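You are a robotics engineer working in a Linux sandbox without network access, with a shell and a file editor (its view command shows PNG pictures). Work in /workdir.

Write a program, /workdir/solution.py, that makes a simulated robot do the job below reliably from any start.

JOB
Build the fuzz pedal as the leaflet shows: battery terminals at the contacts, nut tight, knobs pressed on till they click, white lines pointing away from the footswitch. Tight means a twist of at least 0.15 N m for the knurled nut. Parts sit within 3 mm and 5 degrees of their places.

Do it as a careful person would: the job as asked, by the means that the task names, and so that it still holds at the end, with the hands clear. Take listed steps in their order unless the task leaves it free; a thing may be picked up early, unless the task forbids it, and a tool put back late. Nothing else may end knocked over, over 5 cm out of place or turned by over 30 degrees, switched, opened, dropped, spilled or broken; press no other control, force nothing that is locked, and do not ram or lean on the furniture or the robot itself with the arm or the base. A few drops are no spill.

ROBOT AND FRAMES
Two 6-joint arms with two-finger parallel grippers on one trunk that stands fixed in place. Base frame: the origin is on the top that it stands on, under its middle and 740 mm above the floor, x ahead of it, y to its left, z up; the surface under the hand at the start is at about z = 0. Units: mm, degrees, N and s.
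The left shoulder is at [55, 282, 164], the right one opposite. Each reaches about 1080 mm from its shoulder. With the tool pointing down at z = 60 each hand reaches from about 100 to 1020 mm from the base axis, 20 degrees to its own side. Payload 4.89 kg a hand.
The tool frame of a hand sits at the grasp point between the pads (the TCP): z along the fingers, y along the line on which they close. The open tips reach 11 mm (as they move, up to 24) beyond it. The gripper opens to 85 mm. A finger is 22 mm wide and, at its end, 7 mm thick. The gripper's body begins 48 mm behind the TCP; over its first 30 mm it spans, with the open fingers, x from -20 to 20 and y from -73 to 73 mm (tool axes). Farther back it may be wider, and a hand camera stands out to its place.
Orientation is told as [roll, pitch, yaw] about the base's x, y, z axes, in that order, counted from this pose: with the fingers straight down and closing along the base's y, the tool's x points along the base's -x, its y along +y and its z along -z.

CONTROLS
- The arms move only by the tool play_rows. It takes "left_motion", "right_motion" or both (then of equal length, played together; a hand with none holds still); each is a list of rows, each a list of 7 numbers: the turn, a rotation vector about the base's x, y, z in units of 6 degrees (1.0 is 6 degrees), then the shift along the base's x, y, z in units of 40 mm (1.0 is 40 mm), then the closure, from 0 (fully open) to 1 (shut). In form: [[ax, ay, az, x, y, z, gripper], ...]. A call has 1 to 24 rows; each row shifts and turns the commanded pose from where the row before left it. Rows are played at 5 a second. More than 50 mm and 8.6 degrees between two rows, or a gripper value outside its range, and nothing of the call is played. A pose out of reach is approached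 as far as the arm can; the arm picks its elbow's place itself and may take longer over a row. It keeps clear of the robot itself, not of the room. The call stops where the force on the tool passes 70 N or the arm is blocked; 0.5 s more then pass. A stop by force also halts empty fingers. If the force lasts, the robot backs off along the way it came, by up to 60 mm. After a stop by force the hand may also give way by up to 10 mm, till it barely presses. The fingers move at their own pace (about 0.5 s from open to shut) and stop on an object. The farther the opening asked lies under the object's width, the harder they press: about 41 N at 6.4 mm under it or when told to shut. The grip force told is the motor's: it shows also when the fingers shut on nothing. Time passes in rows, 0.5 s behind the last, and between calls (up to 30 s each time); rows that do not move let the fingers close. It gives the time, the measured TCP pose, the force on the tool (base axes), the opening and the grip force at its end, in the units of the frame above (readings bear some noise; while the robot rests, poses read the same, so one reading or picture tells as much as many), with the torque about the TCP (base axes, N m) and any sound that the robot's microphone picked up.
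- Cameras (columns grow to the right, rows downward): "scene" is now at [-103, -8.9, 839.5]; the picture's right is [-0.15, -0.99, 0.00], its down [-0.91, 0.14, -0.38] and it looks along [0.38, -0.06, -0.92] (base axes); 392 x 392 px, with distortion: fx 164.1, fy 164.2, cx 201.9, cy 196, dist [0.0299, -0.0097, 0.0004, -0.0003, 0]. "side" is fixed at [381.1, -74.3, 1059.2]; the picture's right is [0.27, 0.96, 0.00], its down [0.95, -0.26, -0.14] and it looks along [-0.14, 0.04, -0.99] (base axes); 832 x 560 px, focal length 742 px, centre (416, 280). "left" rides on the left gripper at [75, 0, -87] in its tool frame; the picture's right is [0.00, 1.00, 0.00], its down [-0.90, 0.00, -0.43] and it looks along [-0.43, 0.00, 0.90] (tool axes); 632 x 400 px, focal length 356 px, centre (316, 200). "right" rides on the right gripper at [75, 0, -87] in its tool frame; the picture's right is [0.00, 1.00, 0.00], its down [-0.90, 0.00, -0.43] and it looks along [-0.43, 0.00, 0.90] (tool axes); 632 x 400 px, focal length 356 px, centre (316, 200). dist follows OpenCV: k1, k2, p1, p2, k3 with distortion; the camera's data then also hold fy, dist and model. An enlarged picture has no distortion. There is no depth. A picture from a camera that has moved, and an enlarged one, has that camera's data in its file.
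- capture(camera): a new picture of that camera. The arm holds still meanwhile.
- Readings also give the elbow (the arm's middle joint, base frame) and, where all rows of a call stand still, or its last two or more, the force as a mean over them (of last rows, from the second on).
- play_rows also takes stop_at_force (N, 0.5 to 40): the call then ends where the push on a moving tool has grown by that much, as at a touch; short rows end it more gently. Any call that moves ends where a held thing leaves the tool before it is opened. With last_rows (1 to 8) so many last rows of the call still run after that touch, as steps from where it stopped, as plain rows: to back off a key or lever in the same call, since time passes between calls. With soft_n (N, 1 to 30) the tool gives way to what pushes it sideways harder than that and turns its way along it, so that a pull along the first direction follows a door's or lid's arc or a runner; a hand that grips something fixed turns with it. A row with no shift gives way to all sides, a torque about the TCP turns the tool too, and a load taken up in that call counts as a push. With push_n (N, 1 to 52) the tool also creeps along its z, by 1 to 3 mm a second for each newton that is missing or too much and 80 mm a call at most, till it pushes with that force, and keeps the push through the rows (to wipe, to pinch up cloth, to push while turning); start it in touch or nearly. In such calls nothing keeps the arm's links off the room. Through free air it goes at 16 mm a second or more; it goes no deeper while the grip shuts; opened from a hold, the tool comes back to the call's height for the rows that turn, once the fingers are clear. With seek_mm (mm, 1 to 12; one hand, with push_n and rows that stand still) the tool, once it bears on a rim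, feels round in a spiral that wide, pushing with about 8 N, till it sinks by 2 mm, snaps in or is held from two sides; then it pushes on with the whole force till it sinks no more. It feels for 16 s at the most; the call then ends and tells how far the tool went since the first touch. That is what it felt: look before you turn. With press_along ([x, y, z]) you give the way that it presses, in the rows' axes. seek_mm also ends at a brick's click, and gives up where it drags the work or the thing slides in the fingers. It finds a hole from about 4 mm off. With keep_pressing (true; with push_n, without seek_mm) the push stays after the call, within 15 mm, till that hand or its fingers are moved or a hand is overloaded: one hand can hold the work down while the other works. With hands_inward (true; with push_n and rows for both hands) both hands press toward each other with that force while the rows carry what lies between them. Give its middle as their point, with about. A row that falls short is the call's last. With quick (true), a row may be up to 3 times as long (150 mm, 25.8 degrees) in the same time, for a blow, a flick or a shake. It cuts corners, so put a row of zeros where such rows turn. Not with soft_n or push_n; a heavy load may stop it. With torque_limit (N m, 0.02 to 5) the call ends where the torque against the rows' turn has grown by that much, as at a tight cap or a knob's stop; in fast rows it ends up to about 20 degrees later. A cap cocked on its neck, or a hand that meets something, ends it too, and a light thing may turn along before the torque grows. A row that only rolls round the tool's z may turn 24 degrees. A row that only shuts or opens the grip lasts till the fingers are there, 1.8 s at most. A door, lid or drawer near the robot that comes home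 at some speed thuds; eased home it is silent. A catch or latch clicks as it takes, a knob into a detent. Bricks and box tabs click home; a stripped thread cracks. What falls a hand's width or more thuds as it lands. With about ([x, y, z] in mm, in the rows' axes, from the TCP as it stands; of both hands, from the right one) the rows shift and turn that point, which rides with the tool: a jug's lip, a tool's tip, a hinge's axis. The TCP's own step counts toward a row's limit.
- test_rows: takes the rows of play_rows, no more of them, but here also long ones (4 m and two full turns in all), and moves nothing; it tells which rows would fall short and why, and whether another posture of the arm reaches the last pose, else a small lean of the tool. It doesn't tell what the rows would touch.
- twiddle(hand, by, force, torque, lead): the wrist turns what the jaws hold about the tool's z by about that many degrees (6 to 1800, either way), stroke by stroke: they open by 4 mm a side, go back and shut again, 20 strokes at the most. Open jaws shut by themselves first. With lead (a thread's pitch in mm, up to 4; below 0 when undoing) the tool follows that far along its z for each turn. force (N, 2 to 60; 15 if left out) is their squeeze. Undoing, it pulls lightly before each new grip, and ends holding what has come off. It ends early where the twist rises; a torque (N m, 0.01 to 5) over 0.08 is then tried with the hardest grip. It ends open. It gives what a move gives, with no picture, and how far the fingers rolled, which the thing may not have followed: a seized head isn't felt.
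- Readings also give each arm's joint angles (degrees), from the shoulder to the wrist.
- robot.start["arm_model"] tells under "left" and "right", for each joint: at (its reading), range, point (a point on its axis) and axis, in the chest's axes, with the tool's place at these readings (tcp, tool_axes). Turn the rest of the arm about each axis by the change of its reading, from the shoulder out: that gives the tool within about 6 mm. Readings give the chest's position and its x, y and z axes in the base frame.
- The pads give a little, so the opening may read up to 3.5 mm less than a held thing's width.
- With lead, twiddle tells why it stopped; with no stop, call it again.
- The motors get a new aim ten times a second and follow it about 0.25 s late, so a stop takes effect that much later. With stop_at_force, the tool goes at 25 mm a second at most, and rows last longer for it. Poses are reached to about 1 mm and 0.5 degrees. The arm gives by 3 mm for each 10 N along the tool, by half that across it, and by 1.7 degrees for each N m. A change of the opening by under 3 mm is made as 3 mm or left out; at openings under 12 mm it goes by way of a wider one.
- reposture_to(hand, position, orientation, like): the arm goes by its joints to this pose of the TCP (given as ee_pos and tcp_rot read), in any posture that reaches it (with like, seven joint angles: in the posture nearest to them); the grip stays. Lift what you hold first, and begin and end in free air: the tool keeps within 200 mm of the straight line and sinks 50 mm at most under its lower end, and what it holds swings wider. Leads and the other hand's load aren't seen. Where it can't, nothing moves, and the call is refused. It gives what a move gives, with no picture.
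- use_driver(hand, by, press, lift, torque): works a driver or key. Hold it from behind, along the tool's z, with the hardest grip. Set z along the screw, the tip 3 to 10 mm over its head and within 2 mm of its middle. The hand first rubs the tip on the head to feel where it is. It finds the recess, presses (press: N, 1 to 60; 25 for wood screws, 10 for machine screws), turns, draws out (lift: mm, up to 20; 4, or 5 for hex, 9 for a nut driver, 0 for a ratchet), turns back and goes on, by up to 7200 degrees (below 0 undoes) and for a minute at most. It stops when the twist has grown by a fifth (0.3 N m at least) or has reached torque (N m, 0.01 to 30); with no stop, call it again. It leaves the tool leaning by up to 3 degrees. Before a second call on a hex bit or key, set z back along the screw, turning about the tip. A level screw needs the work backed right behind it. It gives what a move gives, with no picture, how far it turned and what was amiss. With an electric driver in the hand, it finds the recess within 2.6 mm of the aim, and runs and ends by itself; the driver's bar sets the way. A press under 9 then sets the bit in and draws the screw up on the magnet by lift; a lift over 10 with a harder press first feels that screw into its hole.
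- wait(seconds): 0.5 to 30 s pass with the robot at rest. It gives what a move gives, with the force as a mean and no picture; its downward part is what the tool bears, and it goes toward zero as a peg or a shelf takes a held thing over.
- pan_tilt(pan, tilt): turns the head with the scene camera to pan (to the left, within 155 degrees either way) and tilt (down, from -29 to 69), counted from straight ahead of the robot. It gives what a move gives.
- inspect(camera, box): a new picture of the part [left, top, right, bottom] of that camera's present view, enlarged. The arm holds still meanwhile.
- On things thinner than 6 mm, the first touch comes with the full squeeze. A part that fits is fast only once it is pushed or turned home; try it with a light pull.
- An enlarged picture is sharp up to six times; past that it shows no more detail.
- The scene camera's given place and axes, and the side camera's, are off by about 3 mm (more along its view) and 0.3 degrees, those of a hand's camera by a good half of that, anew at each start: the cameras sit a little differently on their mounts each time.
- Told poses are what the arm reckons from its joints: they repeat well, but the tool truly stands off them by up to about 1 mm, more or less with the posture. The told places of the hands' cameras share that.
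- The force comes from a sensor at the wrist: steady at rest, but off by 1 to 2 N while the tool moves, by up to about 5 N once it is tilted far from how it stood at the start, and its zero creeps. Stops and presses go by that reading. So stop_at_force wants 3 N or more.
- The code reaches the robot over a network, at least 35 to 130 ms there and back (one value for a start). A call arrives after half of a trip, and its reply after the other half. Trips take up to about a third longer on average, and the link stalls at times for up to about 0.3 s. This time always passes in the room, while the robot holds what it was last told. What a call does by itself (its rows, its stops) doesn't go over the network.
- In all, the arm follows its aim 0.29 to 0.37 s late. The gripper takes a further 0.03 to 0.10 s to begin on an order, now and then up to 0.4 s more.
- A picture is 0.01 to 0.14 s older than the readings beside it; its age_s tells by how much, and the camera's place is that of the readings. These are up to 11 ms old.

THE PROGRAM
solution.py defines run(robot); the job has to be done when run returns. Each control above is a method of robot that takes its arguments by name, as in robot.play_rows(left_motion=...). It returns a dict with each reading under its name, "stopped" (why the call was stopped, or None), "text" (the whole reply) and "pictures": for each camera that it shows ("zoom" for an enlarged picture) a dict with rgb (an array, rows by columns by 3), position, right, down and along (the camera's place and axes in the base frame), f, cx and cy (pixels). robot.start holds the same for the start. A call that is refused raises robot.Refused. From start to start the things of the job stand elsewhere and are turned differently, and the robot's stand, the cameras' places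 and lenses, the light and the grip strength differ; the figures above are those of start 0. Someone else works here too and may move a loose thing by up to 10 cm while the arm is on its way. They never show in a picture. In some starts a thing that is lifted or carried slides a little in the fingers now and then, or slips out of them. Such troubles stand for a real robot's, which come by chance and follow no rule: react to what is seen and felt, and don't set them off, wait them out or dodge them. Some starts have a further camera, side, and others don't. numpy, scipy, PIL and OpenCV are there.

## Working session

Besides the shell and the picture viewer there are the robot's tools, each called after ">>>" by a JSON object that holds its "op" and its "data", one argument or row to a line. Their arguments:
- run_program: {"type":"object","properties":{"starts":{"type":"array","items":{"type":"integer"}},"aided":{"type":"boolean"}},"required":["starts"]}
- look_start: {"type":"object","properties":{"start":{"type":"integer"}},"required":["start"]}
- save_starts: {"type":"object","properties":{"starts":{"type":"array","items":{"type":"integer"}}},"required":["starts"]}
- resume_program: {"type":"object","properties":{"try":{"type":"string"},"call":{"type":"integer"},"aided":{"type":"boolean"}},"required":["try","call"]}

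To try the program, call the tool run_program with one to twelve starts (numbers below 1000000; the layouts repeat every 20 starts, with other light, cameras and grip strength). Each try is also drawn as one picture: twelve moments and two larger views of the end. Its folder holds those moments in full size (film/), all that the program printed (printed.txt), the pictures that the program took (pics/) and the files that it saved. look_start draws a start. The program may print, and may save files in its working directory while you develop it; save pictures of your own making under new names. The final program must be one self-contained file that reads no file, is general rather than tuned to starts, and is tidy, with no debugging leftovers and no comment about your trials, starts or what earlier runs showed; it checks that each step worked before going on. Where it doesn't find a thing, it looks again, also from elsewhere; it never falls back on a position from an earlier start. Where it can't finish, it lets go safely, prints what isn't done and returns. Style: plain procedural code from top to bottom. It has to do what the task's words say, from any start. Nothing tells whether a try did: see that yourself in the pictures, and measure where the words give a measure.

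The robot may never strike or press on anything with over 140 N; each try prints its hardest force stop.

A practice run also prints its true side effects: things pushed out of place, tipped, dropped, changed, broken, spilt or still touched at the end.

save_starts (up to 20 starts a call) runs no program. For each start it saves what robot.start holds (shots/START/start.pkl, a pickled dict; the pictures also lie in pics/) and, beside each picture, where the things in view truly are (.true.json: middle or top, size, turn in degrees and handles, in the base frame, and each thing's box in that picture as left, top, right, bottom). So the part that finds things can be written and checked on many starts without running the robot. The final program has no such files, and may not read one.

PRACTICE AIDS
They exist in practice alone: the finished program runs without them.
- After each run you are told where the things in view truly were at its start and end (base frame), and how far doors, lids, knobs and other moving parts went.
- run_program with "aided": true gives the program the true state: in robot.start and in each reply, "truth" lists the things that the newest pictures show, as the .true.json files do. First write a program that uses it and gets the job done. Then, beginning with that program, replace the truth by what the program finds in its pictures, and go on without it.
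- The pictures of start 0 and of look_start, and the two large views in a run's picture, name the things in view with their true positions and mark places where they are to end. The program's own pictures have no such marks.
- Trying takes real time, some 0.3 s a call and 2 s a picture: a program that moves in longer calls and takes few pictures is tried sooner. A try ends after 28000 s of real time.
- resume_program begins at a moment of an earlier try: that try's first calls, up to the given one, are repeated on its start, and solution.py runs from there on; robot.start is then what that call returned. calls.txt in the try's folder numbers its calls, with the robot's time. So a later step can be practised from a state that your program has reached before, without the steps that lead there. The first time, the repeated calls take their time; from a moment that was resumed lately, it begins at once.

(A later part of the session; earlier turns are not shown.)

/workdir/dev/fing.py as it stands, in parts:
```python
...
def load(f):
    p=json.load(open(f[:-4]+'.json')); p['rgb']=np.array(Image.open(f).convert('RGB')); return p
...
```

```bash
cd /workdir && cat src/p2_motion.py
```

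```text
# ---------------------------------------------------------------------------------------------
# The robot's body and the room to keep clear of
# ---------------------------------------------------------------------------------------------

SIDE = {"left": 1, "right": -1}
OTHER = {"left": "right", "right": "left"}
DOWN = np.diag([-1.0, 1.0, -1.0, 1.0])
UP = np.array([0.0, 0.0, 1.0])
OPEN = 85.2
RIGHT_WALL, BACK_WALL = -545, 640

state = {}


def tool_pose(pos, yaw=0.0, pitch=0.0):
    return frame(pos, yaw) @ frame(turn=(0, pitch, 0)) @ DOWN


def tip_reach(width):
    """How far the fingertips reach beyond the TCP at this opening."""
    return np.interp(width, [0, 17, 34, 51, 68, 85], [23.6, 24.2, 23.0, 20.5, 16.6, 10.7])


def chain(a, b, radius, count):
    """Balls (x, y, z, radius) along a line."""
    return np.c_[np.linspace(a, b, count), np.full(count, radius)]


POST = np.vstack([chain((0, 0, 5), (0, 0, 45), 48, 3), chain((-5, 0, 100), (-103, 0, 760), 22, 28),
                  chain((-110, -12, 85), (58, -12, 85), 16, 12), chain((-110, 12, 85), (58, 12, 85), 16, 12),
                  chain((-103, -40, 830), (-103, 40, 830), 70, 3)])


def posture(hand, tool):
    """The arm with its elbow up for this tool pose, or None out of reach.

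    It gives the heading of the arm, the roll of its last joint, and balls over its three stretches.
    """
    side, along = SIDE[hand], tool[:3, 2]
    base = np.array([60.0, 420.0 * side, 164.0])
    wrist = tool[:3, 3] - 242 * along
    dx, dy = (wrist - base)[:2]
    if np.hypot(dx, dy) < 165:
        return None
    heading = np.arctan2(dy, dx) + side * np.arcsin(134 / np.hypot(dx, dy))
    ahead = np.array([np.cos(heading), np.sin(heading), 0])
    inward = side * np.array([ahead[1], -ahead[0], 0])
    axis = side * np.cross(inward, along)
    if norm(axis) < 0.3:
        return None
    axis /= norm(axis)
    bend = wrist - 100 * axis
    out, up = (bend - base) @ ahead, bend[2] - base[2]
    span = np.hypot(out, up)
    if not 135 < span < 805:
        return None
    lift = np.arctan2(up, out) + np.arccos((425 ** 2 + span ** 2 - 392 ** 2) / (850 * span))
    elbow = base + 425 * (np.cos(lift) * ahead + np.sin(lift) * UP)
    roll = np.degrees(np.arctan2(np.cross(axis, tool[:3, 0]) @ along, -axis @ tool[:3, 0]))
    near = np.vstack([chain(base - 150 * UP, base - 130 * UP, 74, 2), chain(base - 90 * UP, base + 15 * UP, 62, 4),
                      chain(base + 50 * inward, base + 158 * inward, 64, 4),
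                      chain(base + 138 * inward, elbow + 138 * inward, 54, 12)])
    middle = np.vstack([chain(elbow + 158 * inward, elbow, 64, 5),
                        chain(elbow + 7 * inward, bend - 127 * inward, 45, 12)])
    far = np.vstack([chain(bend - 145 * inward, bend, 44, 6), chain(bend - 18 * axis, wrist, 44, 5),
                     chain(wrist - 18 * along, wrist + 130 * along, 42, 6)])
    return dict(heading=np.degrees(heading), roll=roll, near=near, middle=middle, far=far)


def hand_balls(width):
    """Balls over the gripper's body with its camera, and over its fingers, in the tool frame."""
    tip, y = tip_reach(width), width / 2
    body = [chain((50, 0, -108), (50, 0, -108), 14, 1), chain((82, -6, -101), (82, 6, -101), 24, 2)]
    fingers = []
    for s in (-1, 1):
        knuckle = (0, s * (43 + 0.12 * width), -68)
        body += [chain((0, 0, -68), knuckle, 22, 3), chain(knuckle, (0, s * (y + 10), tip - 50), 17, 4)]
        fingers += [chain((-7.8, s * (y + 3.5), tip - z), (7.8, s * (y + 3.5), tip - z), 3.7, 5) for z in (3.7, 9, 16, 26)]
        fingers += [chain((0, s * (y + 7), tip - 18), (0, s * (y + 8), tip - 34), 7, 3)]
    return np.vstack(body), np.vstack(fingers)


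def placed(pose, balls):
    return np.c_[apply(pose, balls[:, :3]), balls[:, 3]]


def apart(a, b):
    return (cdist(a[:, :3], b[:, :3]) - a[:, 3:] - b[:, 3]).min()


def whole_arm(hand, tool):
    arm = posture(hand, tool)
    return np.vstack([arm["near"], arm["middle"], arm["far"], placed(tool, np.vstack(hand_balls(OPEN)))])


def room(hand, tools, width=OPEN, load=None, without=None):
    """The least room to spare over these tool poses: for the arm, and from the things on the bench.

    load holds points of a held part in the tool frame; without is a part that does not count.
    """
    body, fingers = hand_balls(width)
    gripper = np.vstack([body, fingers])
    if load is not None:
        gripper = np.vstack([gripper, np.c_[load, np.zeros(len(load))]])
    other = whole_arm(OTHER[hand], state["aim"][OTHER[hand]])
    arm_room, grippers, wrists = np.inf, [], []
    for tool in tools:
        arm = posture(hand, tool)
        if arm is None or abs(arm["roll"]) > 166:
            return -np.inf, -np.inf
        own = placed(tool, gripper)
        links = np.vstack([arm["middle"], arm["far"], own])
        every = np.vstack([arm["near"], links])
        arm_room = min(arm_room, apart(own, arm["near"]) - 25, apart(arm["far"], arm["near"]) - 30,
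                       apart(every, POST) - 12, apart(every, other) - 20,
                       (every[:, 1] - every[:, 3]).min() - RIGHT_WALL, (placed(tool, body) @ [0, 0, 1, -1]).min() - 8)
        grippers.append(own)
        wrists.append(arm["far"])
    grippers = np.vstack(grippers)
    front = np.vstack([grippers, *wrists])
    arm_room = min(arm_room, (state["leaflets"].query(front[:, :3], distance_upper_bound=110)[0] - front[:, 3]).min() - 8)
    low = grippers[grippers[:, 2] < 110]
    if len(low) == 0:
        return arm_room, 50.0
    return arm_room, (cdist(low[:, :3], things(without, low[:, :2])) - low[:, 3:]).min(initial=50.0)


def things(without=None, around=None):
    """Points over all that is known to lie on the bench, or over as much of it as is near these places."""
    points = np.vstack([state["clutter"], *[apply(p["pose"], p["skin"]) for p in state["parts"] if p is not without]])
    if around is not None:
        points = points[cKDTree(around).query(points[:, :2], distance_upper_bound=45)[0] < 45]
    return points


def glide(hand, start, goal, step=38.0):
    """Poses along the straight line to the goal, turning the way round that the last joint allows."""
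    ends = [posture(hand, pose) or dict(roll=0, heading=0) for pose in (start, goal)]
    yaws = [yaw_of(pose @ DOWN) for pose in (start, goal)]
    leans = [turn_of(pose @ DOWN @ frame(yaw=-yaw)) for pose, yaw in zip((start, goal), yaws)]
    turn = ends[1]["roll"] + ends[1]["heading"] - ends[0]["roll"] - ends[0]["heading"]
    turn += wrap(yaws[1] - yaws[0] - turn)
    shift = goal[:3, 3] - start[:3, 3]
    count = int(max(norm(shift) / step, (abs(turn) + norm(leans[1] - leans[0])) / 8)) + 1
    return [frame(start[:3, 3] + s * shift, turn=leans[0] + s * (leans[1] - leans[0])) @ frame(yaw=yaws[0] + s * turn) @ DOWN
            for s in np.arange(1, count + 1) / count]


def routes(hand, start, goal, width, load):
    """Clear ways from start to goal, as lists of corner poses: up, across and down, the simplest first."""
    def spare(poses):
        arm_room, bench_room = room(hand, poses, width, load)
        return min(arm_room, bench_room - 6)

    needed = min(0, spare([start]), spare([goal])) - 2
    if needed < -100:
        return
    for height in (TRAVEL, 200, 340):
        first, last = (raised(pose, max(0, height - pose[2, 3])) for pose in (start, goal))
        choices = [[first, last]]
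        for x, y in ((290, 0), (330, 260 * SIDE[hand]), (330, -150 * SIDE[hand]), (420, 0), (210, 0)):
            hub_first, hub_last = first.copy(), last.copy()
            hub_first[:2, 3] = hub_last[:2, 3] = x, y
            choices += [[first, hub_last, last], [first, hub_first, last], [first, hub_first, hub_last, last]]
        for choice in choices:
            corners = [start]
            for pose in choice + [goal]:
                if max(gap(corners[-1], pose)) > 0.01:
                    corners.append(pose)
            if all(spare(glide(hand, a, b, 25)) >= needed for a, b in zip(corners, corners[1:])):
                yield corners


# ---------------------------------------------------------------------------------------------
# Moving
# ---------------------------------------------------------------------------------------------

TRAVEL = 105.0


def call(control, **arguments):
    reply = getattr(state["robot"], control)(**arguments)
    if "left_ee_pos" in reply:
        state["reading"] = reply
    return reply


def reading(hand, name):
    return np.array(state["reading"][f"{hand}_{name}"], float)


def measured(hand):
    turn = Rotation.from_euler("xyz", reading(hand, "tcp_rot"), degrees=True).as_rotvec(degrees=True)
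    return frame(reading(hand, "ee_pos"), turn=turn) @ DOWN


def rows_for(hand, poses):
    closure = float(np.clip(1 - state["width"][hand] / OPEN, 0, 1))
    poses = [state["aim"][hand], *poses]
    return [[*map(float, turn_of(b @ inv(a)) / 6), *map(float, (b[:3, 3] - a[:3, 3]) / 40), closure]
            for a, b in zip(poses, poses[1:])]


def play(hand, poses, touching=False, **options):
    """Moves the tool through the poses, and tells whether it was not stopped on its way."""
    for i in range(0, len(poses), 24):
        reply = call("play_rows", **{hand + "_motion": rows_for(hand, poses[i:i + 24])}, **options)
        aim, now = poses[i:i + 24][-1], measured(hand)
        short = max(gap(aim, now)) > (12 if touching else 2.5)
        if reply["stopped"] or short or "push_n" in options:
            aim = now
        elif not touching:
            aim = frame(0.7 * aim[:3, 3] + 0.3 * now[:3, 3], turn=0.3 * turn_of(now @ inv(aim))) @ frame(turn=turn_of(aim))
        state["aim"][hand] = aim
        if reply["stopped"] or (short and "push_n" not in options):
            return False
    return True


def move(hand, goal, step=38.0, **options):
    return play(hand, glide(hand, state["aim"][hand], goal, step), **options)


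def set_width(hand, width):
    state["width"][hand] = width
    play(hand, [state["aim"][hand]], touching=True)


def in_reach(hand, corners):
    """Whether the robot itself finds nothing in the way of a walk through these poses."""
    poses = [state["aim"][hand]]
    for corner in corners:
        poses += glide(hand, poses[-1], corner, 1000)[::-8][::-1]
    return len(poses) <= 25 and "fall short" not in call("test_rows", **{hand + "_motion": rows_for(hand, poses[1:])})["text"]


def travel(hand, goal, load=None, then=()):
    """Takes the tool to the goal by a clear route, if the poses in then can be reached from there."""
    for tried, corners in enumerate(routes(hand, state["aim"][hand], goal, max(state["width"][hand], reading(hand, "width")), load)):
        if in_reach(hand, [*corners[1:], *then] or corners):
            return play(hand, [pose for a, b in zip(corners, corners[1:]) for pose in glide(hand, a, b)])
        if tried == 3:
            break
    return False


def parking(hand):
    return tool_pose((45, 180 * SIDE[hand], 705), -60 * SIDE[hand])


def park(hand):
    """Folds the arm up over its shoulder, which leaves the whole bench to the other one."""
    return gap(state["aim"][hand], parking(hand))[0] < 5 or travel(hand, parking(hand))
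```

```bash
cd /workdir && cat src/p3_fit.py; ls dev; cat dev/dbg.py dev/off.py
```

```text
# ---------------------------------------------------------------------------------------------
# Pictures, and fitting the outline of a part to them
# ---------------------------------------------------------------------------------------------

def view_of(hand, picture):
    """A picture with the poses of its camera and of the tool that carries it."""
    rgb, tool = picture["rgb"].astype(np.float32), measured(hand)
    return dict(tool=tool, camera=tool @ state["lens"][hand], width=reading(hand, "width"), f=picture["f"], rgb=rgb,
                centre=np.array([picture["cx"], picture["cy"]]) - 0.5, tone=cv2.GaussianBlur(np.sqrt(rgb + 4), (0, 0), 1.0))


def pixels(view, points):
    seen = apply(inv(view["camera"]), points)
    return seen[..., :2] / np.maximum(seen[..., 2:], 1) * view["f"] + view["centre"]


def on_level(view, spots, height):
    """Where the rays through these pixels meet the level plane at that height."""
    spots = np.asarray(spots, float)
    rays = np.concatenate([(spots - view["centre"]) / view["f"], np.ones_like(spots[..., :1])], -1) @ view["camera"][:3, :3].T
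    eye = view["camera"][:3, 3]
    return eye + rays * (height - eye[2]) / np.minimum(rays[..., 2:], -0.05)


def in_picture(view, spots, margin=3):
    return ((spots >= margin) & (spots <= np.array(view["rgb"].shape[1::-1]) - 1 - margin)).all(-1)


def look(hand, around=None):
    """A new view from the hand: all of it, or enlarged around these points."""
    if around is None:
        return view_of(hand, call("capture", camera=hand)["pictures"][hand])
    whole = state["optics"][hand]
    size = np.array(whole["rgb"].shape[1::-1])
    spots = pixels(dict(whole, camera=measured(hand) @ state["lens"][hand]), around)
    half = size / 2 * np.clip(((np.ptp(spots, axis=0) + 14) / size).max(), 1 / 6, 1)
    middle = np.clip((spots.min(0) + spots.max(0)) / 2, half, size - half)
    box = [int(round(v)) for v in (*(middle - half), *(middle + half))]
    return view_of(hand, call("inspect", camera=hand, box=box)["pictures"]["zoom"])


def finger_solids(width):
    """What the fingers hide from the hand's camera, in the tool frame."""
    tip, y = tip_reach(width), width / 2
    return [solid for s in (-1, 1) for solid in (
        block(0, s * (y + 3.9), 11.2, 3.9, tip - 38, tip + 0.3), block(0, s * (y + 10), 9, 6, tip - 40, tip - 8),
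        block(0, s * (y + 16), 19, 16, tip - 75, tip - 36))]


def hidden(points, eye, solids, margin=0.15):
    """Which of the points are hidden from the eye by one of the solids."""
    ray = (eye - points) / norm(eye - points, axis=1, keepdims=True)
    ray[np.abs(ray) < 1e-9] = 1e-9
    result = np.zeros(len(points), bool)
    for s in solids:
        if s["hole"]:
            continue
        start, half = points - s["mid"], s["half"] + margin
        a, b = (-half - start) / ray, (half - start) / ray
        enter, leave = np.minimum(a, b).max(1), np.maximum(a, b).min(1)
        if s["corner"] == s["half"][0] == s["half"][1]:
            slope = (ray[:, :2] ** 2).sum(1)
            nearest = -(start[:, :2] * ray[:, :2]).sum(1) / slope
            inside = half[0] ** 2 - ((start[:, :2] + nearest[:, None] * ray[:, :2]) ** 2).sum(1)
            run = np.where(inside > 0, np.sqrt(np.abs(inside) / slope), -1e9)
            enter, leave = np.maximum(enter, nearest - run), np.minimum(leave, nearest + run)
        result |= (leave > np.maximum(enter, 0)) & (leave > 1.2)
    return result


def contour(solid, eye):
    """Points on a solid's outline as seen from the eye, each with the direction across the outline."""
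    rim, normals, bevel, mid, half = (solid[key] for key in ("rim", "normals", "bevel", "mid", "half"))
    toward = ((eye[:2] - rim) * normals).sum(1)
    facing = toward > 0
    points, along = [], []
    for up in (1, -1) if solid["foot"] else (1,):
        z = mid[2] + up * (half[2] - bevel)
        seen = (eye[2] - z) * up > 0
        shown = solid["used"] & ((facing != seen) | (solid["lid"] and up == 1 and seen))
        points.append(np.c_[rim[shown], np.full(shown.sum(), z)])
        along.append(np.c_[-normals[shown, 1], normals[shown, 0], np.zeros(shown.sum())])
    if not solid["hole"] and half[2] > 2:
        heights = mid[2] + np.arange(bevel + 1 - half[2], half[2] - bevel - 0.5, 1.5)
        for i in np.flatnonzero(facing != np.roll(facing, 1)):
            out = normals[i] * abs(toward[i - 1]) + normals[i - 1] * abs(toward[i])
            out /= norm(out)
            edge = mid[:2] + np.sign(out) * (half[:2] - solid["corner"]) + out * (solid["corner"] - bevel)
            points.append(np.c_[np.tile(edge, (len(heights), 1)), heights])
            along.append(np.tile(UP, (len(heights), 1)))
    points = np.vstack(points)
    across = np.cross(np.vstack(along), eye - points)
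    across *= np.where((across * (points - mid)).sum(1) < 0, -1, 1)[:, None] / (norm(across, axis=1, keepdims=True) + 1e-9)
    return points + bevel * across, across


def outline(view, solids, pose, blockers=()):
    """The points of a part's outline that this view shows, with the direction across it, weight and tint.

    blockers are pairs of solids and their pose that may stand in front, as the fingers may.
    """
    eye = view["camera"][:3, 3]
    own_eye = apply(inv(pose), eye)
    rows = []
    for s in solids:
        if s["weight"] > 0:
            points, across = contour(s, own_eye)
            others = [o for o in solids if o is not s and not (s["hole"] and bored(o, s))]
            rows.append(np.c_[points, across, np.tile([s["weight"], *s["tint"]], (len(points), 1))][~hidden(points, own_eye, others)])
    rows = np.vstack(rows)
    points = apply(pose, rows[:, :3])
    shown = in_picture(view, pixels(view, points))
    if view["width"] is not None:
        blockers = [(finger_solids(view["width"]), view["tool"]), *blockers]
    for others, place in blockers:
        shown &= ~hidden(apply(inv(place), points), apply(inv(place), eye), others, 0.5)
    return points[shown], rows[shown, 3:6] @ pose[:3, :3].T, rows[shown, 6], rows[shown, 7:]


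def bored(solid, hole):
    """Whether the hole opens in the top of that solid."""
    return abs(solid["mid"][2] + solid["half"][2] - hole["mid"][2] - hole["half"][2]) < 0.1


def edge_offsets(view, points, across, reach):
    """How far across the outline the picture's best edge lies at each point, and how strong it is."""
    spots = pixels(view, points)
    ways = apply(inv(view["camera"]), points + across)[:, :2] - apply(inv(view["camera"]), points)[:, :2]
    ways /= norm(ways, axis=1, keepdims=True)
    scale = ((pixels(view, points + 0.1 * across) - spots) * ways).sum(1) * 10
    span = int(np.clip(reach * np.median(scale), 2, 60)) + 2
    steps = np.arange(-span, span + 1.0)
    lines = (spots[:, None] + steps[:, None] * ways[:, None]).astype(np.float32)
    profile = cv2.remap(view["tone"], lines[..., 0], lines[..., 1], cv2.INTER_LINEAR, borderMode=cv2.BORDER_REPLICATE)
    slope = norm(profile[:, 2:] - profile[:, :-2], axis=2) / 2
    peaks = (slope[:, 1:-1] >= slope[:, :-2]) & (slope[:, 1:-1] > slope[:, 2:])
    merit = np.sqrt(slope[:, 1:-1]) * peaks * np.exp(-(steps[2:-2] / span) ** 2)
    best = merit.argmax(1)
    a, b, c = (slope[np.arange(len(points)), best + i] for i in range(3))
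    offsets = steps[best + 2] + np.clip(0.5 * (a - c) / np.minimum(a - 2 * b + c, -1e-6), -0.5, 0.5)
    return offsets / scale, b * (merit.max(1) > 0)


def fit(views, solids, pose, leeway, blockers=(), reaches=(3, 2, 1.4, 1, 0.7, 0.7)):
    """Refines a part's pose, and tells what share of its outline then lies on edges in the pictures.

    leeway is how far off the given pose may be, along and about its own axes.
    """
    first, hold, share = pose, 1 / np.square(leeway), 0.0
    for reach in reaches:
        rows = []
        for view in views:
            points, across, weight, _ = outline(view, solids, pose, blockers)
            if len(points):
                offsets, strength = edge_offsets(view, points, across, reach)
                ways = across @ pose[:3, :3]
                rows.append(np.c_[ways, np.radians(np.cross(apply(inv(pose), points), ways)), offsets, weight, strength])
        if sum(map(len, rows)) < 12:
            return pose, 0.0
        rows = np.vstack(rows)
        slopes, (offsets, weight, strength) = rows[:, :6], rows[:, 6:].T
        trust = 4 * weight * np.clip(strength / 0.4, 0, 1) / (1 + (4 * offsets / reach) ** 2)
        drift = inv(first) @ pose
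        step = np.linalg.solve(slopes.T @ (slopes * trust[:, None]) + np.diag(hold),
                               slopes.T @ (trust * offsets) - hold * np.r_[drift[:3, 3], turn_of(drift)])
        pose = pose @ frame(step[:3], turn=step[3:])
        share = np.average(np.clip(strength / 0.25, 0, 1) * (np.abs(offsets - slopes @ step) < 0.4), weights=weight)
    return pose, share


def grid(reach, step, axes):
    """Shifts of up to reach along each of the axes."""
    ticks = np.arange(-round(reach / step), round(reach / step) + 1) * step
    return np.stack(np.meshgrid(*[ticks] * len(axes)), -1).reshape(-1, len(axes)) @ np.array(axes)


def search(views, solids, poses, shifts, step, blockers=()):
    """Each of the poses at the shift where the colours change across its outline as they should, the best first."""
    sums, totals = np.zeros((len(poses), len(shifts))), np.full(len(poses), 10.0)
    for view in views:
        depth = apply(inv(view["camera"]), poses[0][:3, 3])[2]
        tone = cv2.GaussianBlur(view["tone"], (0, 0), np.clip(0.5 * step * view["f"] / max(depth, 50), 0.5, 12))
        moves = (shifts @ view["camera"][:3, :3]).astype(np.float32)[:, None]
        for i, pose in enumerate(poses):
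            points, across, weight, tint = outline(view, solids, pose, blockers)
            if len(points) == 0:
                continue
            few = slice(None, None, len(points) // 200 + 1)
            sides = []
            for side in (-step, step):
                seen = apply(inv(view["camera"]), points + side * across)[few].astype(np.float32) + moves
                spots = (seen[..., :2] * (view["f"] / seen[..., 2:]) + view["centre"]).astype(np.float32)
                sides.append(cv2.remap(tone, spots, None, cv2.INTER_LINEAR, borderMode=cv2.BORDER_REPLICATE))
            sums[i] += np.clip(np.einsum("spc,pc->sp", sides[0] - sides[1], tint[few]) / 1.5, -1, 1) @ weight[few]
            totals[i] += weight[few].sum()
    scores = sums.max(1) / totals
    return [(scores[i], frame(shifts[sums[i].argmax()]) @ poses[i]) for i in np.argsort(-scores)]


FINGERS = [solid for s in (-1, 1) for solid in (block(10.95, s * 46.6, 0.05, 2.53, -26.76, 7.17, weight=2),
                                                block(0, s * 42.62, 11, 0.05, -26.76, 10.7, DARK, foot=False))]


def calibrate(hand):
    """Finds how the camera truly sits on the hand, from its pictures of the open fingers."""
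    tool = measured(hand)
    views = [dict(look(hand, apply(tool, [(18, s * 56, -30), (-16, s * 38, 15), (16, s * 48, 15)])), width=None) for s in (-1, 1)]
    found = search(views, FINGERS, [views[0]["tool"]], grid(8, 1, np.eye(3)), 1)[0][1]
    found, share = fit(views, FINGERS, found, (3, 3, 3, 0.3, 0.3, 0.3), reaches=(1, 0.7, 0.5, 0.4, 0.3))
    if share > 0.5:
        state["lens"][hand] = inv(found) @ views[0]["camera"]
    return share > 0.5
base.py
chk.py
cons.py
dbg.py
e1.py
e2.py
e3.py
e4.py
e5.py
fing.py
fing2.py
fing3.py
geo.py
lens.py
mont.py
n1.py
off.py
ortho.py
probe.py
t0.py
t1.py
t2.py
t3.py
t4.py
t5.py
t6.py
t6lib.py
tri.py
vis.py

np.set_printoptions(precision=2,suppress=True,linewidth=170)
def ps(p): return "(%.2f %.2f %.2f | %.1f t%.1f)"%(*p[:3,3],yaw_of(p),tilt_of(p))
def draw(view, items, scale=1.0):
    im = cv2.resize(np.clip((view['rgb'] / 255) ** 0.7 * 255, 0, 255).astype(np.uint8), None, fx=scale, fy=scale, interpolation=cv2.INTER_CUBIC)
    for solids,pose,blockers in items:
        P=outline(view,solids,pose,blockers)[0]
        for u, v in (pixels(view,P) + 0.5) * scale - 0.5:
            cv2.circle(im, (int(round(u * 16)), int(round(v * 16))), 12, (0, 255, 255), -1, cv2.LINE_AA, 4)
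    return im[:, :, ::-1]
def show(h, tag=''):
    r = state['reading']
    print(tag, 't', r['clock'], r[h + '_ee_pos'], r[h + '_tcp_rot'], 'F', r[h + '_contact_force'], 'T', r[h+'_ft_torque'], 'w', r[h + '_width'], r[h+'_gripper_force'], r.get('stopped'), [ (k,v) for k,v in r.items() if 'sound' in k])
import pickle,sys,glob,json
for f in sorted(glob.glob('src/p[1-3]*.py'))+['dev/dbg.py']: exec(open(f).read())
```

```bash
cd /workdir && cat dev/t0.py dev/t6lib.py dev/t6.py; cat dev/t5.py; cat dev/fing.py | head -40; nproc; free -g
```

```text
import pickle
NOM=np.eye(4); NOM[:3,:3]=Rotation.from_matrix(np.c_[[0,1,0],[-0.902,0,-0.431],[-0.431,0,0.902]]).as_matrix(); NOM[:3,3]=75,0,-87
NAMES={'pedal chassis':'chassis','block battery':'battery','circuit board':'board','pedal shell':'shell','knurled nut':'nut','pointer knob':'knob'}
SEAT=dict(battery=frame((0,19.2,5.6)),board=frame((0,21,24.6)),shell=frame((0,0,5.6)),nut=frame((0,-38,38.6)))
cnt=[0]
def snap(tag,view,items):
    cnt[0]+=1; cv2.imwrite('%02d_%s.png'%(cnt[0],tag),draw(view,items)); pickle.dump((view,items),open('%02d_%s.pkl'%(cnt[0],tag),'wb'))
def init(robot,first=True):
    state.update(robot=robot, reading=robot.start, parts=[], clutter=np.zeros((0,3)), leaflets=cKDTree([[5000,0,0]]))
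    state['width']={h:float(min(OPEN,robot.start[h+'_width'])) for h in SIDE}
    state['aim']={h:measured(h) for h in SIDE}
    state['lens']={h:NOM for h in SIDE}; state['drift']=np.zeros(3)
    state['optics']={h:look(h) for h in SIDE}
def corners(name,pose,m=6):
    p=skin(SHAPES[name]); lo,hi=p.min(0)-m,p.max(0)+m
    return apply(pose,[(x,y,z) for x in (lo[0],hi[0]) for y in (lo[1],hi[1]) for z in (lo[2]+m,hi[2]-m)])
def see(h,name,pose,solids=None,lee=(5,5,1,.3,.3,5),blockers=(),reach=6,tag=''):
    solids=solids or SHAPES[name]
    v=look(h,corners(name,pose,reach+2))
    p=search([v],solids,[pose],grid(reach,1,np.eye(3)[:2]),1,blockers)[0][1]
    p,sh=fit([v],solids,p,lee,blockers,reaches=(2,1.4,1,.7,.7,.7))
    snap(name+tag,v,[(solids,p,blockers)]); print(' see',name,tag,ps(p),round(sh,2))
    return p,v
def goto(h,goal,**kw):
    return move(h,frame(-state['drift'])@goal,**kw)
def pick(h,name,pose,G,width,opening):
    set_width(h,opening)
    move(h,raised(state['aim'][h],max(0,110-state['aim'][h][2,3])))
    goto(h,raised(pose@G,110-(pose@G)[2,3])); goto(h,raised(pose@G,55))
    pose,v=see(h,name,pose); state['drift']=v['tool'][:3,3]-measured(h)[:3,3]
    goto(h,raised(pose@G,25)); goto(h,pose@G,step=5,stop_at_force=8); show(h,'down')
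    pose,v=see(h,name,pose,tag='low')
    set_width(h,width-8); show(h,'shut')
    held=inv(v['tool'])@pose
    move(h,raised(state['aim'][h],110-state['aim'][h][2,3])); show(h,'up')
    return held
def held_fit(h,name,held,tag='held'):
    tool=frame(state['drift'])@measured(h)
    p,v=see(h,name,tool@held,lee=(2,2,1,2,2,3),reach=3,tag=tag)
    new=inv(v['tool'])@p; print(' held',ps(DOWN@held),'->',ps(DOWN@new)); return new
def sink(h,depth,force,step=1.0):
    r=move(h,raised(state['aim'][h],-depth),step=step,stop_at_force=force,touching=True); show(h,'sink'); return r

def txt(): 
    t=state['reading']['text']; t=' | '.join(l for l in t.split('\n') if not l.startswith(('left_','right_','chest','head','clock','left joints','right joints','stopped')))
    if t: print('   >>',t)
def sh(h,tag=''):
    r=state['reading']; print(tag,r[h+'_ee_pos'],r[h+'_tcp_rot'][2],r[h+'_contact_force'],r[h+'_ft_torque'][2],r[h+'_width'],r[h+'_gripper_force'],'STOP' if r.get('stopped') else '',end=' ')
def tr(h):
    t=call('capture',camera=h)['truth']; t={q['name']:q['yaw'] for q in t}; print('rel',wrap(t['knurled nut']-t['pedal chassis']),t['pedal chassis'])
def roll(h,by,step,still=0,after=0,**kw):
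    g=1-state['width'][h]/OPEN; n=int(abs(by)/step+.999)
    return call('play_rows',**{h+'_motion':[[0]*6+[g]]*still+[[0,0,by/n/6,0,0,0,g]]*n+[[0]*6+[g]]*after},**kw)
def setup(robot):
    init(robot); h='left'
    state['lens'][h]=frame((73.8,.42,-87.62))@frame(turn=turn_of(NOM))@frame(turn=(0,0,.09))
    SHAPES['ped']=shifted(SHAPES['shell'],np.array([0,0,5.6]))+SHAPES['chassis'][4:6]+shifted(SHAPES['board'][6:12],np.array([0,21,24.6]))
def run(robot):
    setup(robot); h='left'; state['width'][h]=18
    P=frame((281,-37,-0.4),-11.5)
    move(h,raised(state['aim'][h],45)); set_width(h,40)
    for n,(kx,ky,kyaw,pot) in enumerate([(317,-127,-83,(0,8)),(210,-210,67,(15,38))]):
        K=frame((kx,ky,0),kyaw)
        move(h,tool_pose((kx,ky,110),kyaw-90)); v=look(h)
        t=[q for q in call('capture',camera=h)['truth'] if q['name']=='pointer knob']; q=min(t,key=lambda q:norm(np.array(q['centre'][:2])-[kx,ky])); K=frame((*q['centre'][:2],0),q['yaw'])
        G=tool_pose((0,0,6+24.2),-90 if n else 90)
        held=pick(h,'knob',K,G,17,36); held=held_fit(h,'knob',held)
        T=P@frame((*pot,38.6))@inv(held)
        move(h,P@frame((0,25*(-1 if not n else 1)+10,130))@frame(yaw=yaw_of(inv(P)@T@DOWN))@DOWN); P,v=see(h,'ped',P,blockers=[(SHAPES['knob'],measured(h)@held)])
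        T=P@frame((*pot,38.6))@inv(held); print('T',ps(T@DOWN))
        move(h,raised(T,40)); move(h,raised(T,18)); snap('above',look(h,corners('knob',measured(h)@held,25)),[(SHAPES['ped'],P,()),(SHAPES['knob'],measured(h)@held,())])
        out=[]
        for i in range(20):
            r=call('play_rows',left_motion=[[0,0,0,0,0,-1/40,1-9/OPEN]]+[[0]*6+[1-9/OPEN]]*2); out.append('%.1f:%.0f'%((measured(h)@held)[2,3],r['left_contact_force'][2])); txt()
            if r['left_contact_force'][2]>17: break
        print(' '.join(out)); state['aim'][h]=measured(h)
        snap('on',look(h,corners('knob',measured(h)@held,25)),[(SHAPES['ped'],P,()),(SHAPES['knob'],measured(h)@held,())])
        call('play_rows',left_motion=[[0,0,0,0,0,.4*r['left_contact_force'][2]/40,1-9/OPEN]]); state['aim'][h]=measured(h)
        set_width(h,26); move(h,raised(state['aim'][h],25)); set_width(h,0)
        move(h,raised(state['aim'][h],-25),step=2,stop_at_force=4); out=[]
        for i in range(14):
            r=call('play_rows',left_motion=[[0,0,0,0,0,-1.5/40,1]]+[[0]*6+[1]]*2); out.append('%.1f:%.0f'%(measured(h)[2,3]-23.6-16.5,r['left_contact_force'][2])); txt()
            if r['left_contact_force'][2]>38: break
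        print(' '.join(out)); call('play_rows',left_motion=[[0,0,0,0,0,.5,1]]*3); state['aim'][h]=measured(h); set_width(h,40)
        snap('done',look(h,corners('ped',P)),[])

def run(robot):
    init(robot); h='left'
    for k in SIDE:
        a=state['aim'][k]; move(k,raised(a,max(0,345-a[2,3])))
    park('right'); travel(h,tool_pose((300,100,300)))
    calibrate(h)
    t=[q for q in call('capture',camera='scene')['truth']+robot.start['truth'] if q['name']=='knurled nut'][0]
    G=tool_pose((0,0,5+23.7),0)
    import builtins; sh=globals()['show']; globals()['show']=lambda *a:None
    held=pick(h,'nut',frame((*t['centre'][:2],0),0),G,24,44)
    g1=reading(h,'gripper_force'); set_width(h,0); g2=reading(h,'gripper_force')
    move(h,raised(state['aim'][h],28.7+1-state['aim'][h][2,3]))
    out=[]
    for i in range(9):
        r=call('play_rows',left_motion=[[0,0,0,0,0,-1.5/40,1]]+[[0]*6+[1]]*2); out.append((r['left_ee_pos'][2],r['left_contact_force'][2]))
    print('G',g1,g2,out)
import pickle,sys,glob,json
from PIL import Image
for f in ('src/p1_geom.py','src/p2_motion.py','src/p3_fit.py','dev/dbg.py'): exec(open(f).read())
def load(f):
    p=json.load(open(f[:-4]+'.json')); p['rgb']=np.array(Image.open(f).convert('RGB')); return p
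NOM=np.eye(4); NOM[:3,:3]=Rotation.from_matrix(np.c_[[0,1,0],[-0.902,0,-0.431],[-0.431,0,0.902]]).as_matrix(); NOM[:3,3]=75,0,-87
state['lens']=state['told_lens']={'left':NOM,'right':NOM}
if __name__=='__main__':
  for d in sorted(glob.glob('runs/007_start2*'))[:3]:
    ims=[]
    for f in sorted(glob.glob(d+'/pics/*zoom.png')):
        v=view_of('left',load(f),None)
        m=[block(0,s*46.2,11,3.6,-26.8,10.7) for s in (-1,1)]
        ims.append(draw(v,[(m,v['tool'],())],1.5))
    cv2.imwrite('pics/f%s.png'%d[-2:],np.hstack(ims))
2
               total        used        free      shared  buff/cache   available
Mem:               3           0           3           0           0           3
Swap:              0           0           0
```

```bash
cd /workdir && cat dev/t1.py dev/t2.py; ls runs; ls runs/014_start30 runs/007_start20/pics; cat dev/mont.py
```

```text
def run(robot):
    init(robot); h='left'
    for k in SIDE:
        a=state['aim'][k]; move(k,raised(a,max(0,345-a[2,3])))
    park('right'); travel(h,tool_pose((260,100,200)))
    print(calibrate(h),state['lens'][h][:3,3],turn_of(inv(NOM)@state['lens'][h]))
    state['drift']=np.zeros(3)
    P=frame((277,-37,0),-11)
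    for yaw in (-101,-11,79):
        move(h,tool_pose((277,-37,110),yaw)); P,v=see(h,'chassis',P,lee=(5,5,5,1,1,5)); print('  drift',v['tool'][:3,3]-measured(h)[:3,3])
    move(h,tool_pose((330,230,110),0)); move(h,tool_pose((330,230,20),0)); sink(h,14,4); call('wait',seconds=.5); show(h,'bench'); move(h,tool_pose((330,230,110),0))
    state['drift']=v['tool'][:3,3]*0+[-.3,-.5,1.27]
    G=tool_pose((0,1.8,27.5),-90)
    held=pick(h,'battery',frame((227.9,186,0),108),G,26.5,45)
    held=held_fit(h,'battery',held)
    T=P@SEAT['battery']@inv(held)
    goto(h,frame((0,0,75))@T); held=held_fit(h,'battery',held)
    P,v=see(h,'chassis',P,blockers=[(SHAPES['battery'],frame(state['drift'])@measured(h)@held)]); state['drift']=v['tool'][:3,3]-measured(h)[:3,3]
    T=P@SEAT['battery']@inv(held); print('T',ps(T@DOWN),state['drift'])
    goto(h,raised(T,16)); show(h,'above'); held=held_fit(h,'battery',held)
    P,v=see(h,'chassis',P,blockers=[(SHAPES['battery'],frame(state['drift'])@measured(h)@held)]); print('rel',ps(inv(P)@v['tool']@held))
    sink(h,20,6); call('wait',seconds=.5); show(h)
    r=play(h,[state['aim'][h]]*5,push_n=12); show(h,'push'); print(state['reading']['text'][-300:])
    set_width(h,36); move(h,raised(state['aim'][h],60))
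    P,v=see(h,'chassis',P,blockers=[(SHAPES['battery'],P@SEAT['battery'])]); B,v=see(h,'battery',P@SEAT['battery'],blockers=[(SHAPES['chassis'],P)]); print('battery in pedal',ps(inv(P)@B))
    # board
    G=tool_pose((0,17,12.5+23),90)
    held=pick(h,'board',frame((383.5,73.7,0),-56),G,36,56)
    held=held_fit(h,'board',held)
    T=P@SEAT['board']@inv(held)
    goto(h,raised(T,60)); held=held_fit(h,'board',held)
    bl=[(SHAPES['board'],frame(state['drift'])@measured(h)@held),(SHAPES['battery'],B)]
    P,v=see(h,'chassis',P,blockers=bl); state['drift']=v['tool'][:3,3]-measured(h)[:3,3]
    T=P@SEAT['board']@inv(held); print('T',ps(T@DOWN),state['drift'])
    goto(h,raised(T,9)); show(h,'above'); held=held_fit(h,'board',held)
    bl=[(SHAPES['board'],frame(state['drift'])@measured(h)@held),(SHAPES['battery'],B)]
    P,v=see(h,'chassis',P,blockers=bl); print('rel',ps(inv(P)@v['tool']@held))
    sink(h,12,5); call('wait',seconds=.5); show(h)
    r=play(h,[state['aim'][h]]*5,push_n=8); show(h,'push')
    set_width(h,46); move(h,raised(state['aim'][h],60))
    P,v=see(h,'chassis',P,blockers=[(SHAPES['board'],P@SEAT['board']),(SHAPES['battery'],B)]); D,v=see(h,'board',P@SEAT['board'],lee=(3,3,3,3,3,3),blockers=[(SHAPES['chassis'],P)]); print('board in pedal',ps(inv(P)@D))
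    # shell
    G=tool_pose((0,0,12+19),90)
    held=pick(h,'shell',frame((136.6,34,0),-28.8),G,58,80)
    held=held_fit(h,'shell',held)
    T=P@SEAT['shell']@inv(held)
    goto(h,raised(T,75)); held=held_fit(h,'shell',held)
    goto(h,raised(T,56)); show(h,'above'); print('T',ps(T@DOWN))
    sink(h,60,5,2); call('wait',seconds=.5); show(h)
    r=play(h,[state['aim'][h]]*5,push_n=12); show(h,'push')
    set_width(h,75); move(h,raised(state['aim'][h],80))
    S,v=see(h,'shell',P@SEAT['shell'],lee=(3,3,3,3,3,3),blockers=[(SHAPES['chassis'][3:6],P)]); print('shell in pedal',ps(inv(P)@S)); print('P',ps(P))

def txt(): 
    t=state['reading']['text']; print('   >>',' | '.join(l for l in t.split('\n') if not l.startswith(('left_','right_','chest','head','clock'))))
def run(robot):
    init(robot); h='left'
    state['lens'][h]=frame((73.8,.42,-87.62))@frame(turn=turn_of(NOM))@frame(turn=(0,0,.09))
    P=frame((278.1,-35.8,-0.4),-11.4)
    G=tool_pose((0,0,1.5+23.7),0)
    held=pick(h,'nut',frame((403.8,169.8,0),0),G,24,44)
    held=held_fit(h,'nut',held)
    PED=shifted(SHAPES['shell'],np.array([0,0,5.6]))+SHAPES['chassis'][3:6]+shifted(SHAPES['board'][6:12],np.array([0,21,24.6]))
    SHAPES['ped']=PED
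    move(h,tool_pose(apply(P,(0,-38,130)),-101))
    move(h,tool_pose(apply(P,(0,-38,100)),-101)); held=held_fit(h,'nut',held)
    move(h,tool_pose(apply(P,(0,-70,120)),-101))
    P,v=see(h,'ped',P,blockers=[(SHAPES['nut'],measured(h)@held)])
    T=tool_pose(apply(P,(0,-38,38.6))-(tool_pose((0,0,0),-101)@held)[:3,3],-101)
    move(h,raised(T,40)); move(h,raised(T,23)); show(h,'above'); print('T',ps(T@DOWN))
    sink(h,25,4); call('wait',seconds=.5); show(h); txt()
    held=held_fit(h,'nut',held)
    play(h,[state['aim'][h]]*5,push_n=5); show(h,'push'); txt()
    held=held_fit(h,'nut',held)
    for i in range(3):
        call('twiddle',hand=h,by=720,force=20,torque=0.2,lead=1.0); show(h,'tw'); txt()
        state['aim'][h]=measured(h)
        snap('tw',look(h,corners('ped',P)),[])
        if 'twist' in state['reading']['text'] : break
002_start0
003_start0
004_start0
005_start0
006_start8
006_start9
007_start20
007_start21
007_start22
007_start23
007_start24
007_start25
007_start26
007_start27
007_start28
007_start29
008_start0
009_start0
010_start0
011_start0
012_start0
013_start0
014_start30
014_start31
014_start32
014_start33
014_start34
014_start35
014_start36
014_start37
014_start38
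014_start39
015_start0
015_start37
016_start0
017_start0
018_start0
019_start0
020_start0
021_start0
022_start0
runs/007_start20/pics:
000_left.json
000_left.png
000_right.json
000_right.png
000_scene.json
000_scene.png
000_side.json
000_side.png
008_left.json
008_left.png
011_left.json
011_left.png
012_zoom.json
012_zoom.png
013_zoom.json
013_zoom.png
017_left.json
017_left.png
020_left.json
020_left.png

runs/014_start30:
calls.txt
film
film.png
pics
printed.txt
solution.py
sv0.pkl
sv1.pkl
sv2.pkl
sv3.pkl
import sys
from PIL import Image
out=sys.argv[1]; n=int(sys.argv[2]); fs=sys.argv[3:]
ims=[Image.open(f) for f in fs]
w=max(i.width for i in ims); h=max(i.height for i in ims)
W=Image.new('RGB',(w*n,h*((len(ims)+n-1)//n)))
for i,im in enumerate(ims): W.paste(im,((i%n)*w,(i//n)*h))
if W.width>1900: W=W.resize((1900,int(W.height*1900/W.width)),Image.LANCZOS)
W.save(out)
```

```bash
cd /workdir && cat > dev/m1.py <<'E'
import pickle,cv2,numpy as np,glob
for grp,name in ((range(30,33),'a'),(range(33,36),'b'),(range(36,40),'c')):
    rows=[]
    for s in grp:
        rows.append(np.hstack([pickle.load(open(f'runs/014_start{s}/sv{i}.pkl','rb'))['rgb'].astype(np.uint8) for i in range(4)]))
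    im=np.vstack(rows)[:,:,::-1]
    cv2.imwrite(f'pics/sv_{name}.png',cv2.resize(im,None,fx=0.78,fy=0.78,interpolation=cv2.INTER_AREA))
E
python3 dev/m1.py; cat runs/014_start30/solution.py | tail -40
```

```text
    return apply(pose,[(x,y,z) for x in (lo[0],hi[0]) for y in (lo[1],hi[1]) for z in (lo[2]+m,hi[2]-m)])
def see(h,name,pose,solids=None,lee=(5,5,1,.3,.3,5),blockers=(),reach=6,tag=''):
    solids=solids or SHAPES[name]
    v=look(h,corners(name,pose,reach+2))
    p=search([v],solids,[pose],grid(reach,1,np.eye(3)[:2]),1,blockers)[0][1]
    p,sh=fit([v],solids,p,lee,blockers,reaches=(2,1.4,1,.7,.7,.7))
    snap(name+tag,v,[(solids,p,blockers)]); print(' see',name,tag,ps(p),round(sh,2))
    return p,v
def goto(h,goal,**kw):
    return move(h,frame(-state['drift'])@goal,**kw)
def pick(h,name,pose,G,width,opening):
    set_width(h,opening)
    move(h,raised(state['aim'][h],max(0,110-state['aim'][h][2,3])))
    goto(h,raised(pose@G,110-(pose@G)[2,3])); goto(h,raised(pose@G,55))
    pose,v=see(h,name,pose); state['drift']=v['tool'][:3,3]-measured(h)[:3,3]
    goto(h,raised(pose@G,25)); goto(h,pose@G,step=5,stop_at_force=8); show(h,'down')
    pose,v=see(h,name,pose,tag='low')
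    set_width(h,width-8); show(h,'shut')
    held=inv(v['tool'])@pose
    move(h,raised(state['aim'][h],110-state['aim'][h][2,3])); show(h,'up')
    return held
def held_fit(h,name,held,tag='held'):
    tool=frame(state['drift'])@measured(h)
    p,v=see(h,name,tool@held,lee=(2,2,1,2,2,3),reach=3,tag=tag)
    new=inv(v['tool'])@p; print(' held',ps(DOWN@held),'->',ps(DOWN@new)); return new
def sink(h,depth,force,step=1.0):
    r=move(h,raised(state['aim'][h],-depth),step=step,stop_at_force=force,touching=True); show(h,'sink'); return r

def run(robot):
    init(robot)
    r=call('play_rows',left_motion=[[0]*6+[1]]*6,right_motion=[[0]*6+[1]]*6); print('GRIP',r['left_gripper_force'],r['right_gripper_force'],r['left_width'])
    call('play_rows',left_motion=[[0]*7]*4,right_motion=[[0]*7]*4)
    state['aim']={h:measured(h) for h in SIDE}
    for h in SIDE:
        a=state['aim'][h]; move(h,raised(a,max(0,345-a[2,3])))
    park('right')
    for i,(x,y,p) in enumerate([(330,150,0),(240,150,25),(240,-190,25),(330,-190,0)]):
        travel('left',tool_pose((x,y,340),0,p))
        if i==0: print('CAL',calibrate('left'),state['lens']['left'][:3,3])
        v=look('left'); v['rgb']=v['rgb'].astype(np.uint8); del v['tone']; pickle.dump(v,open('sv%d.pkl'%i,'wb'))
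```

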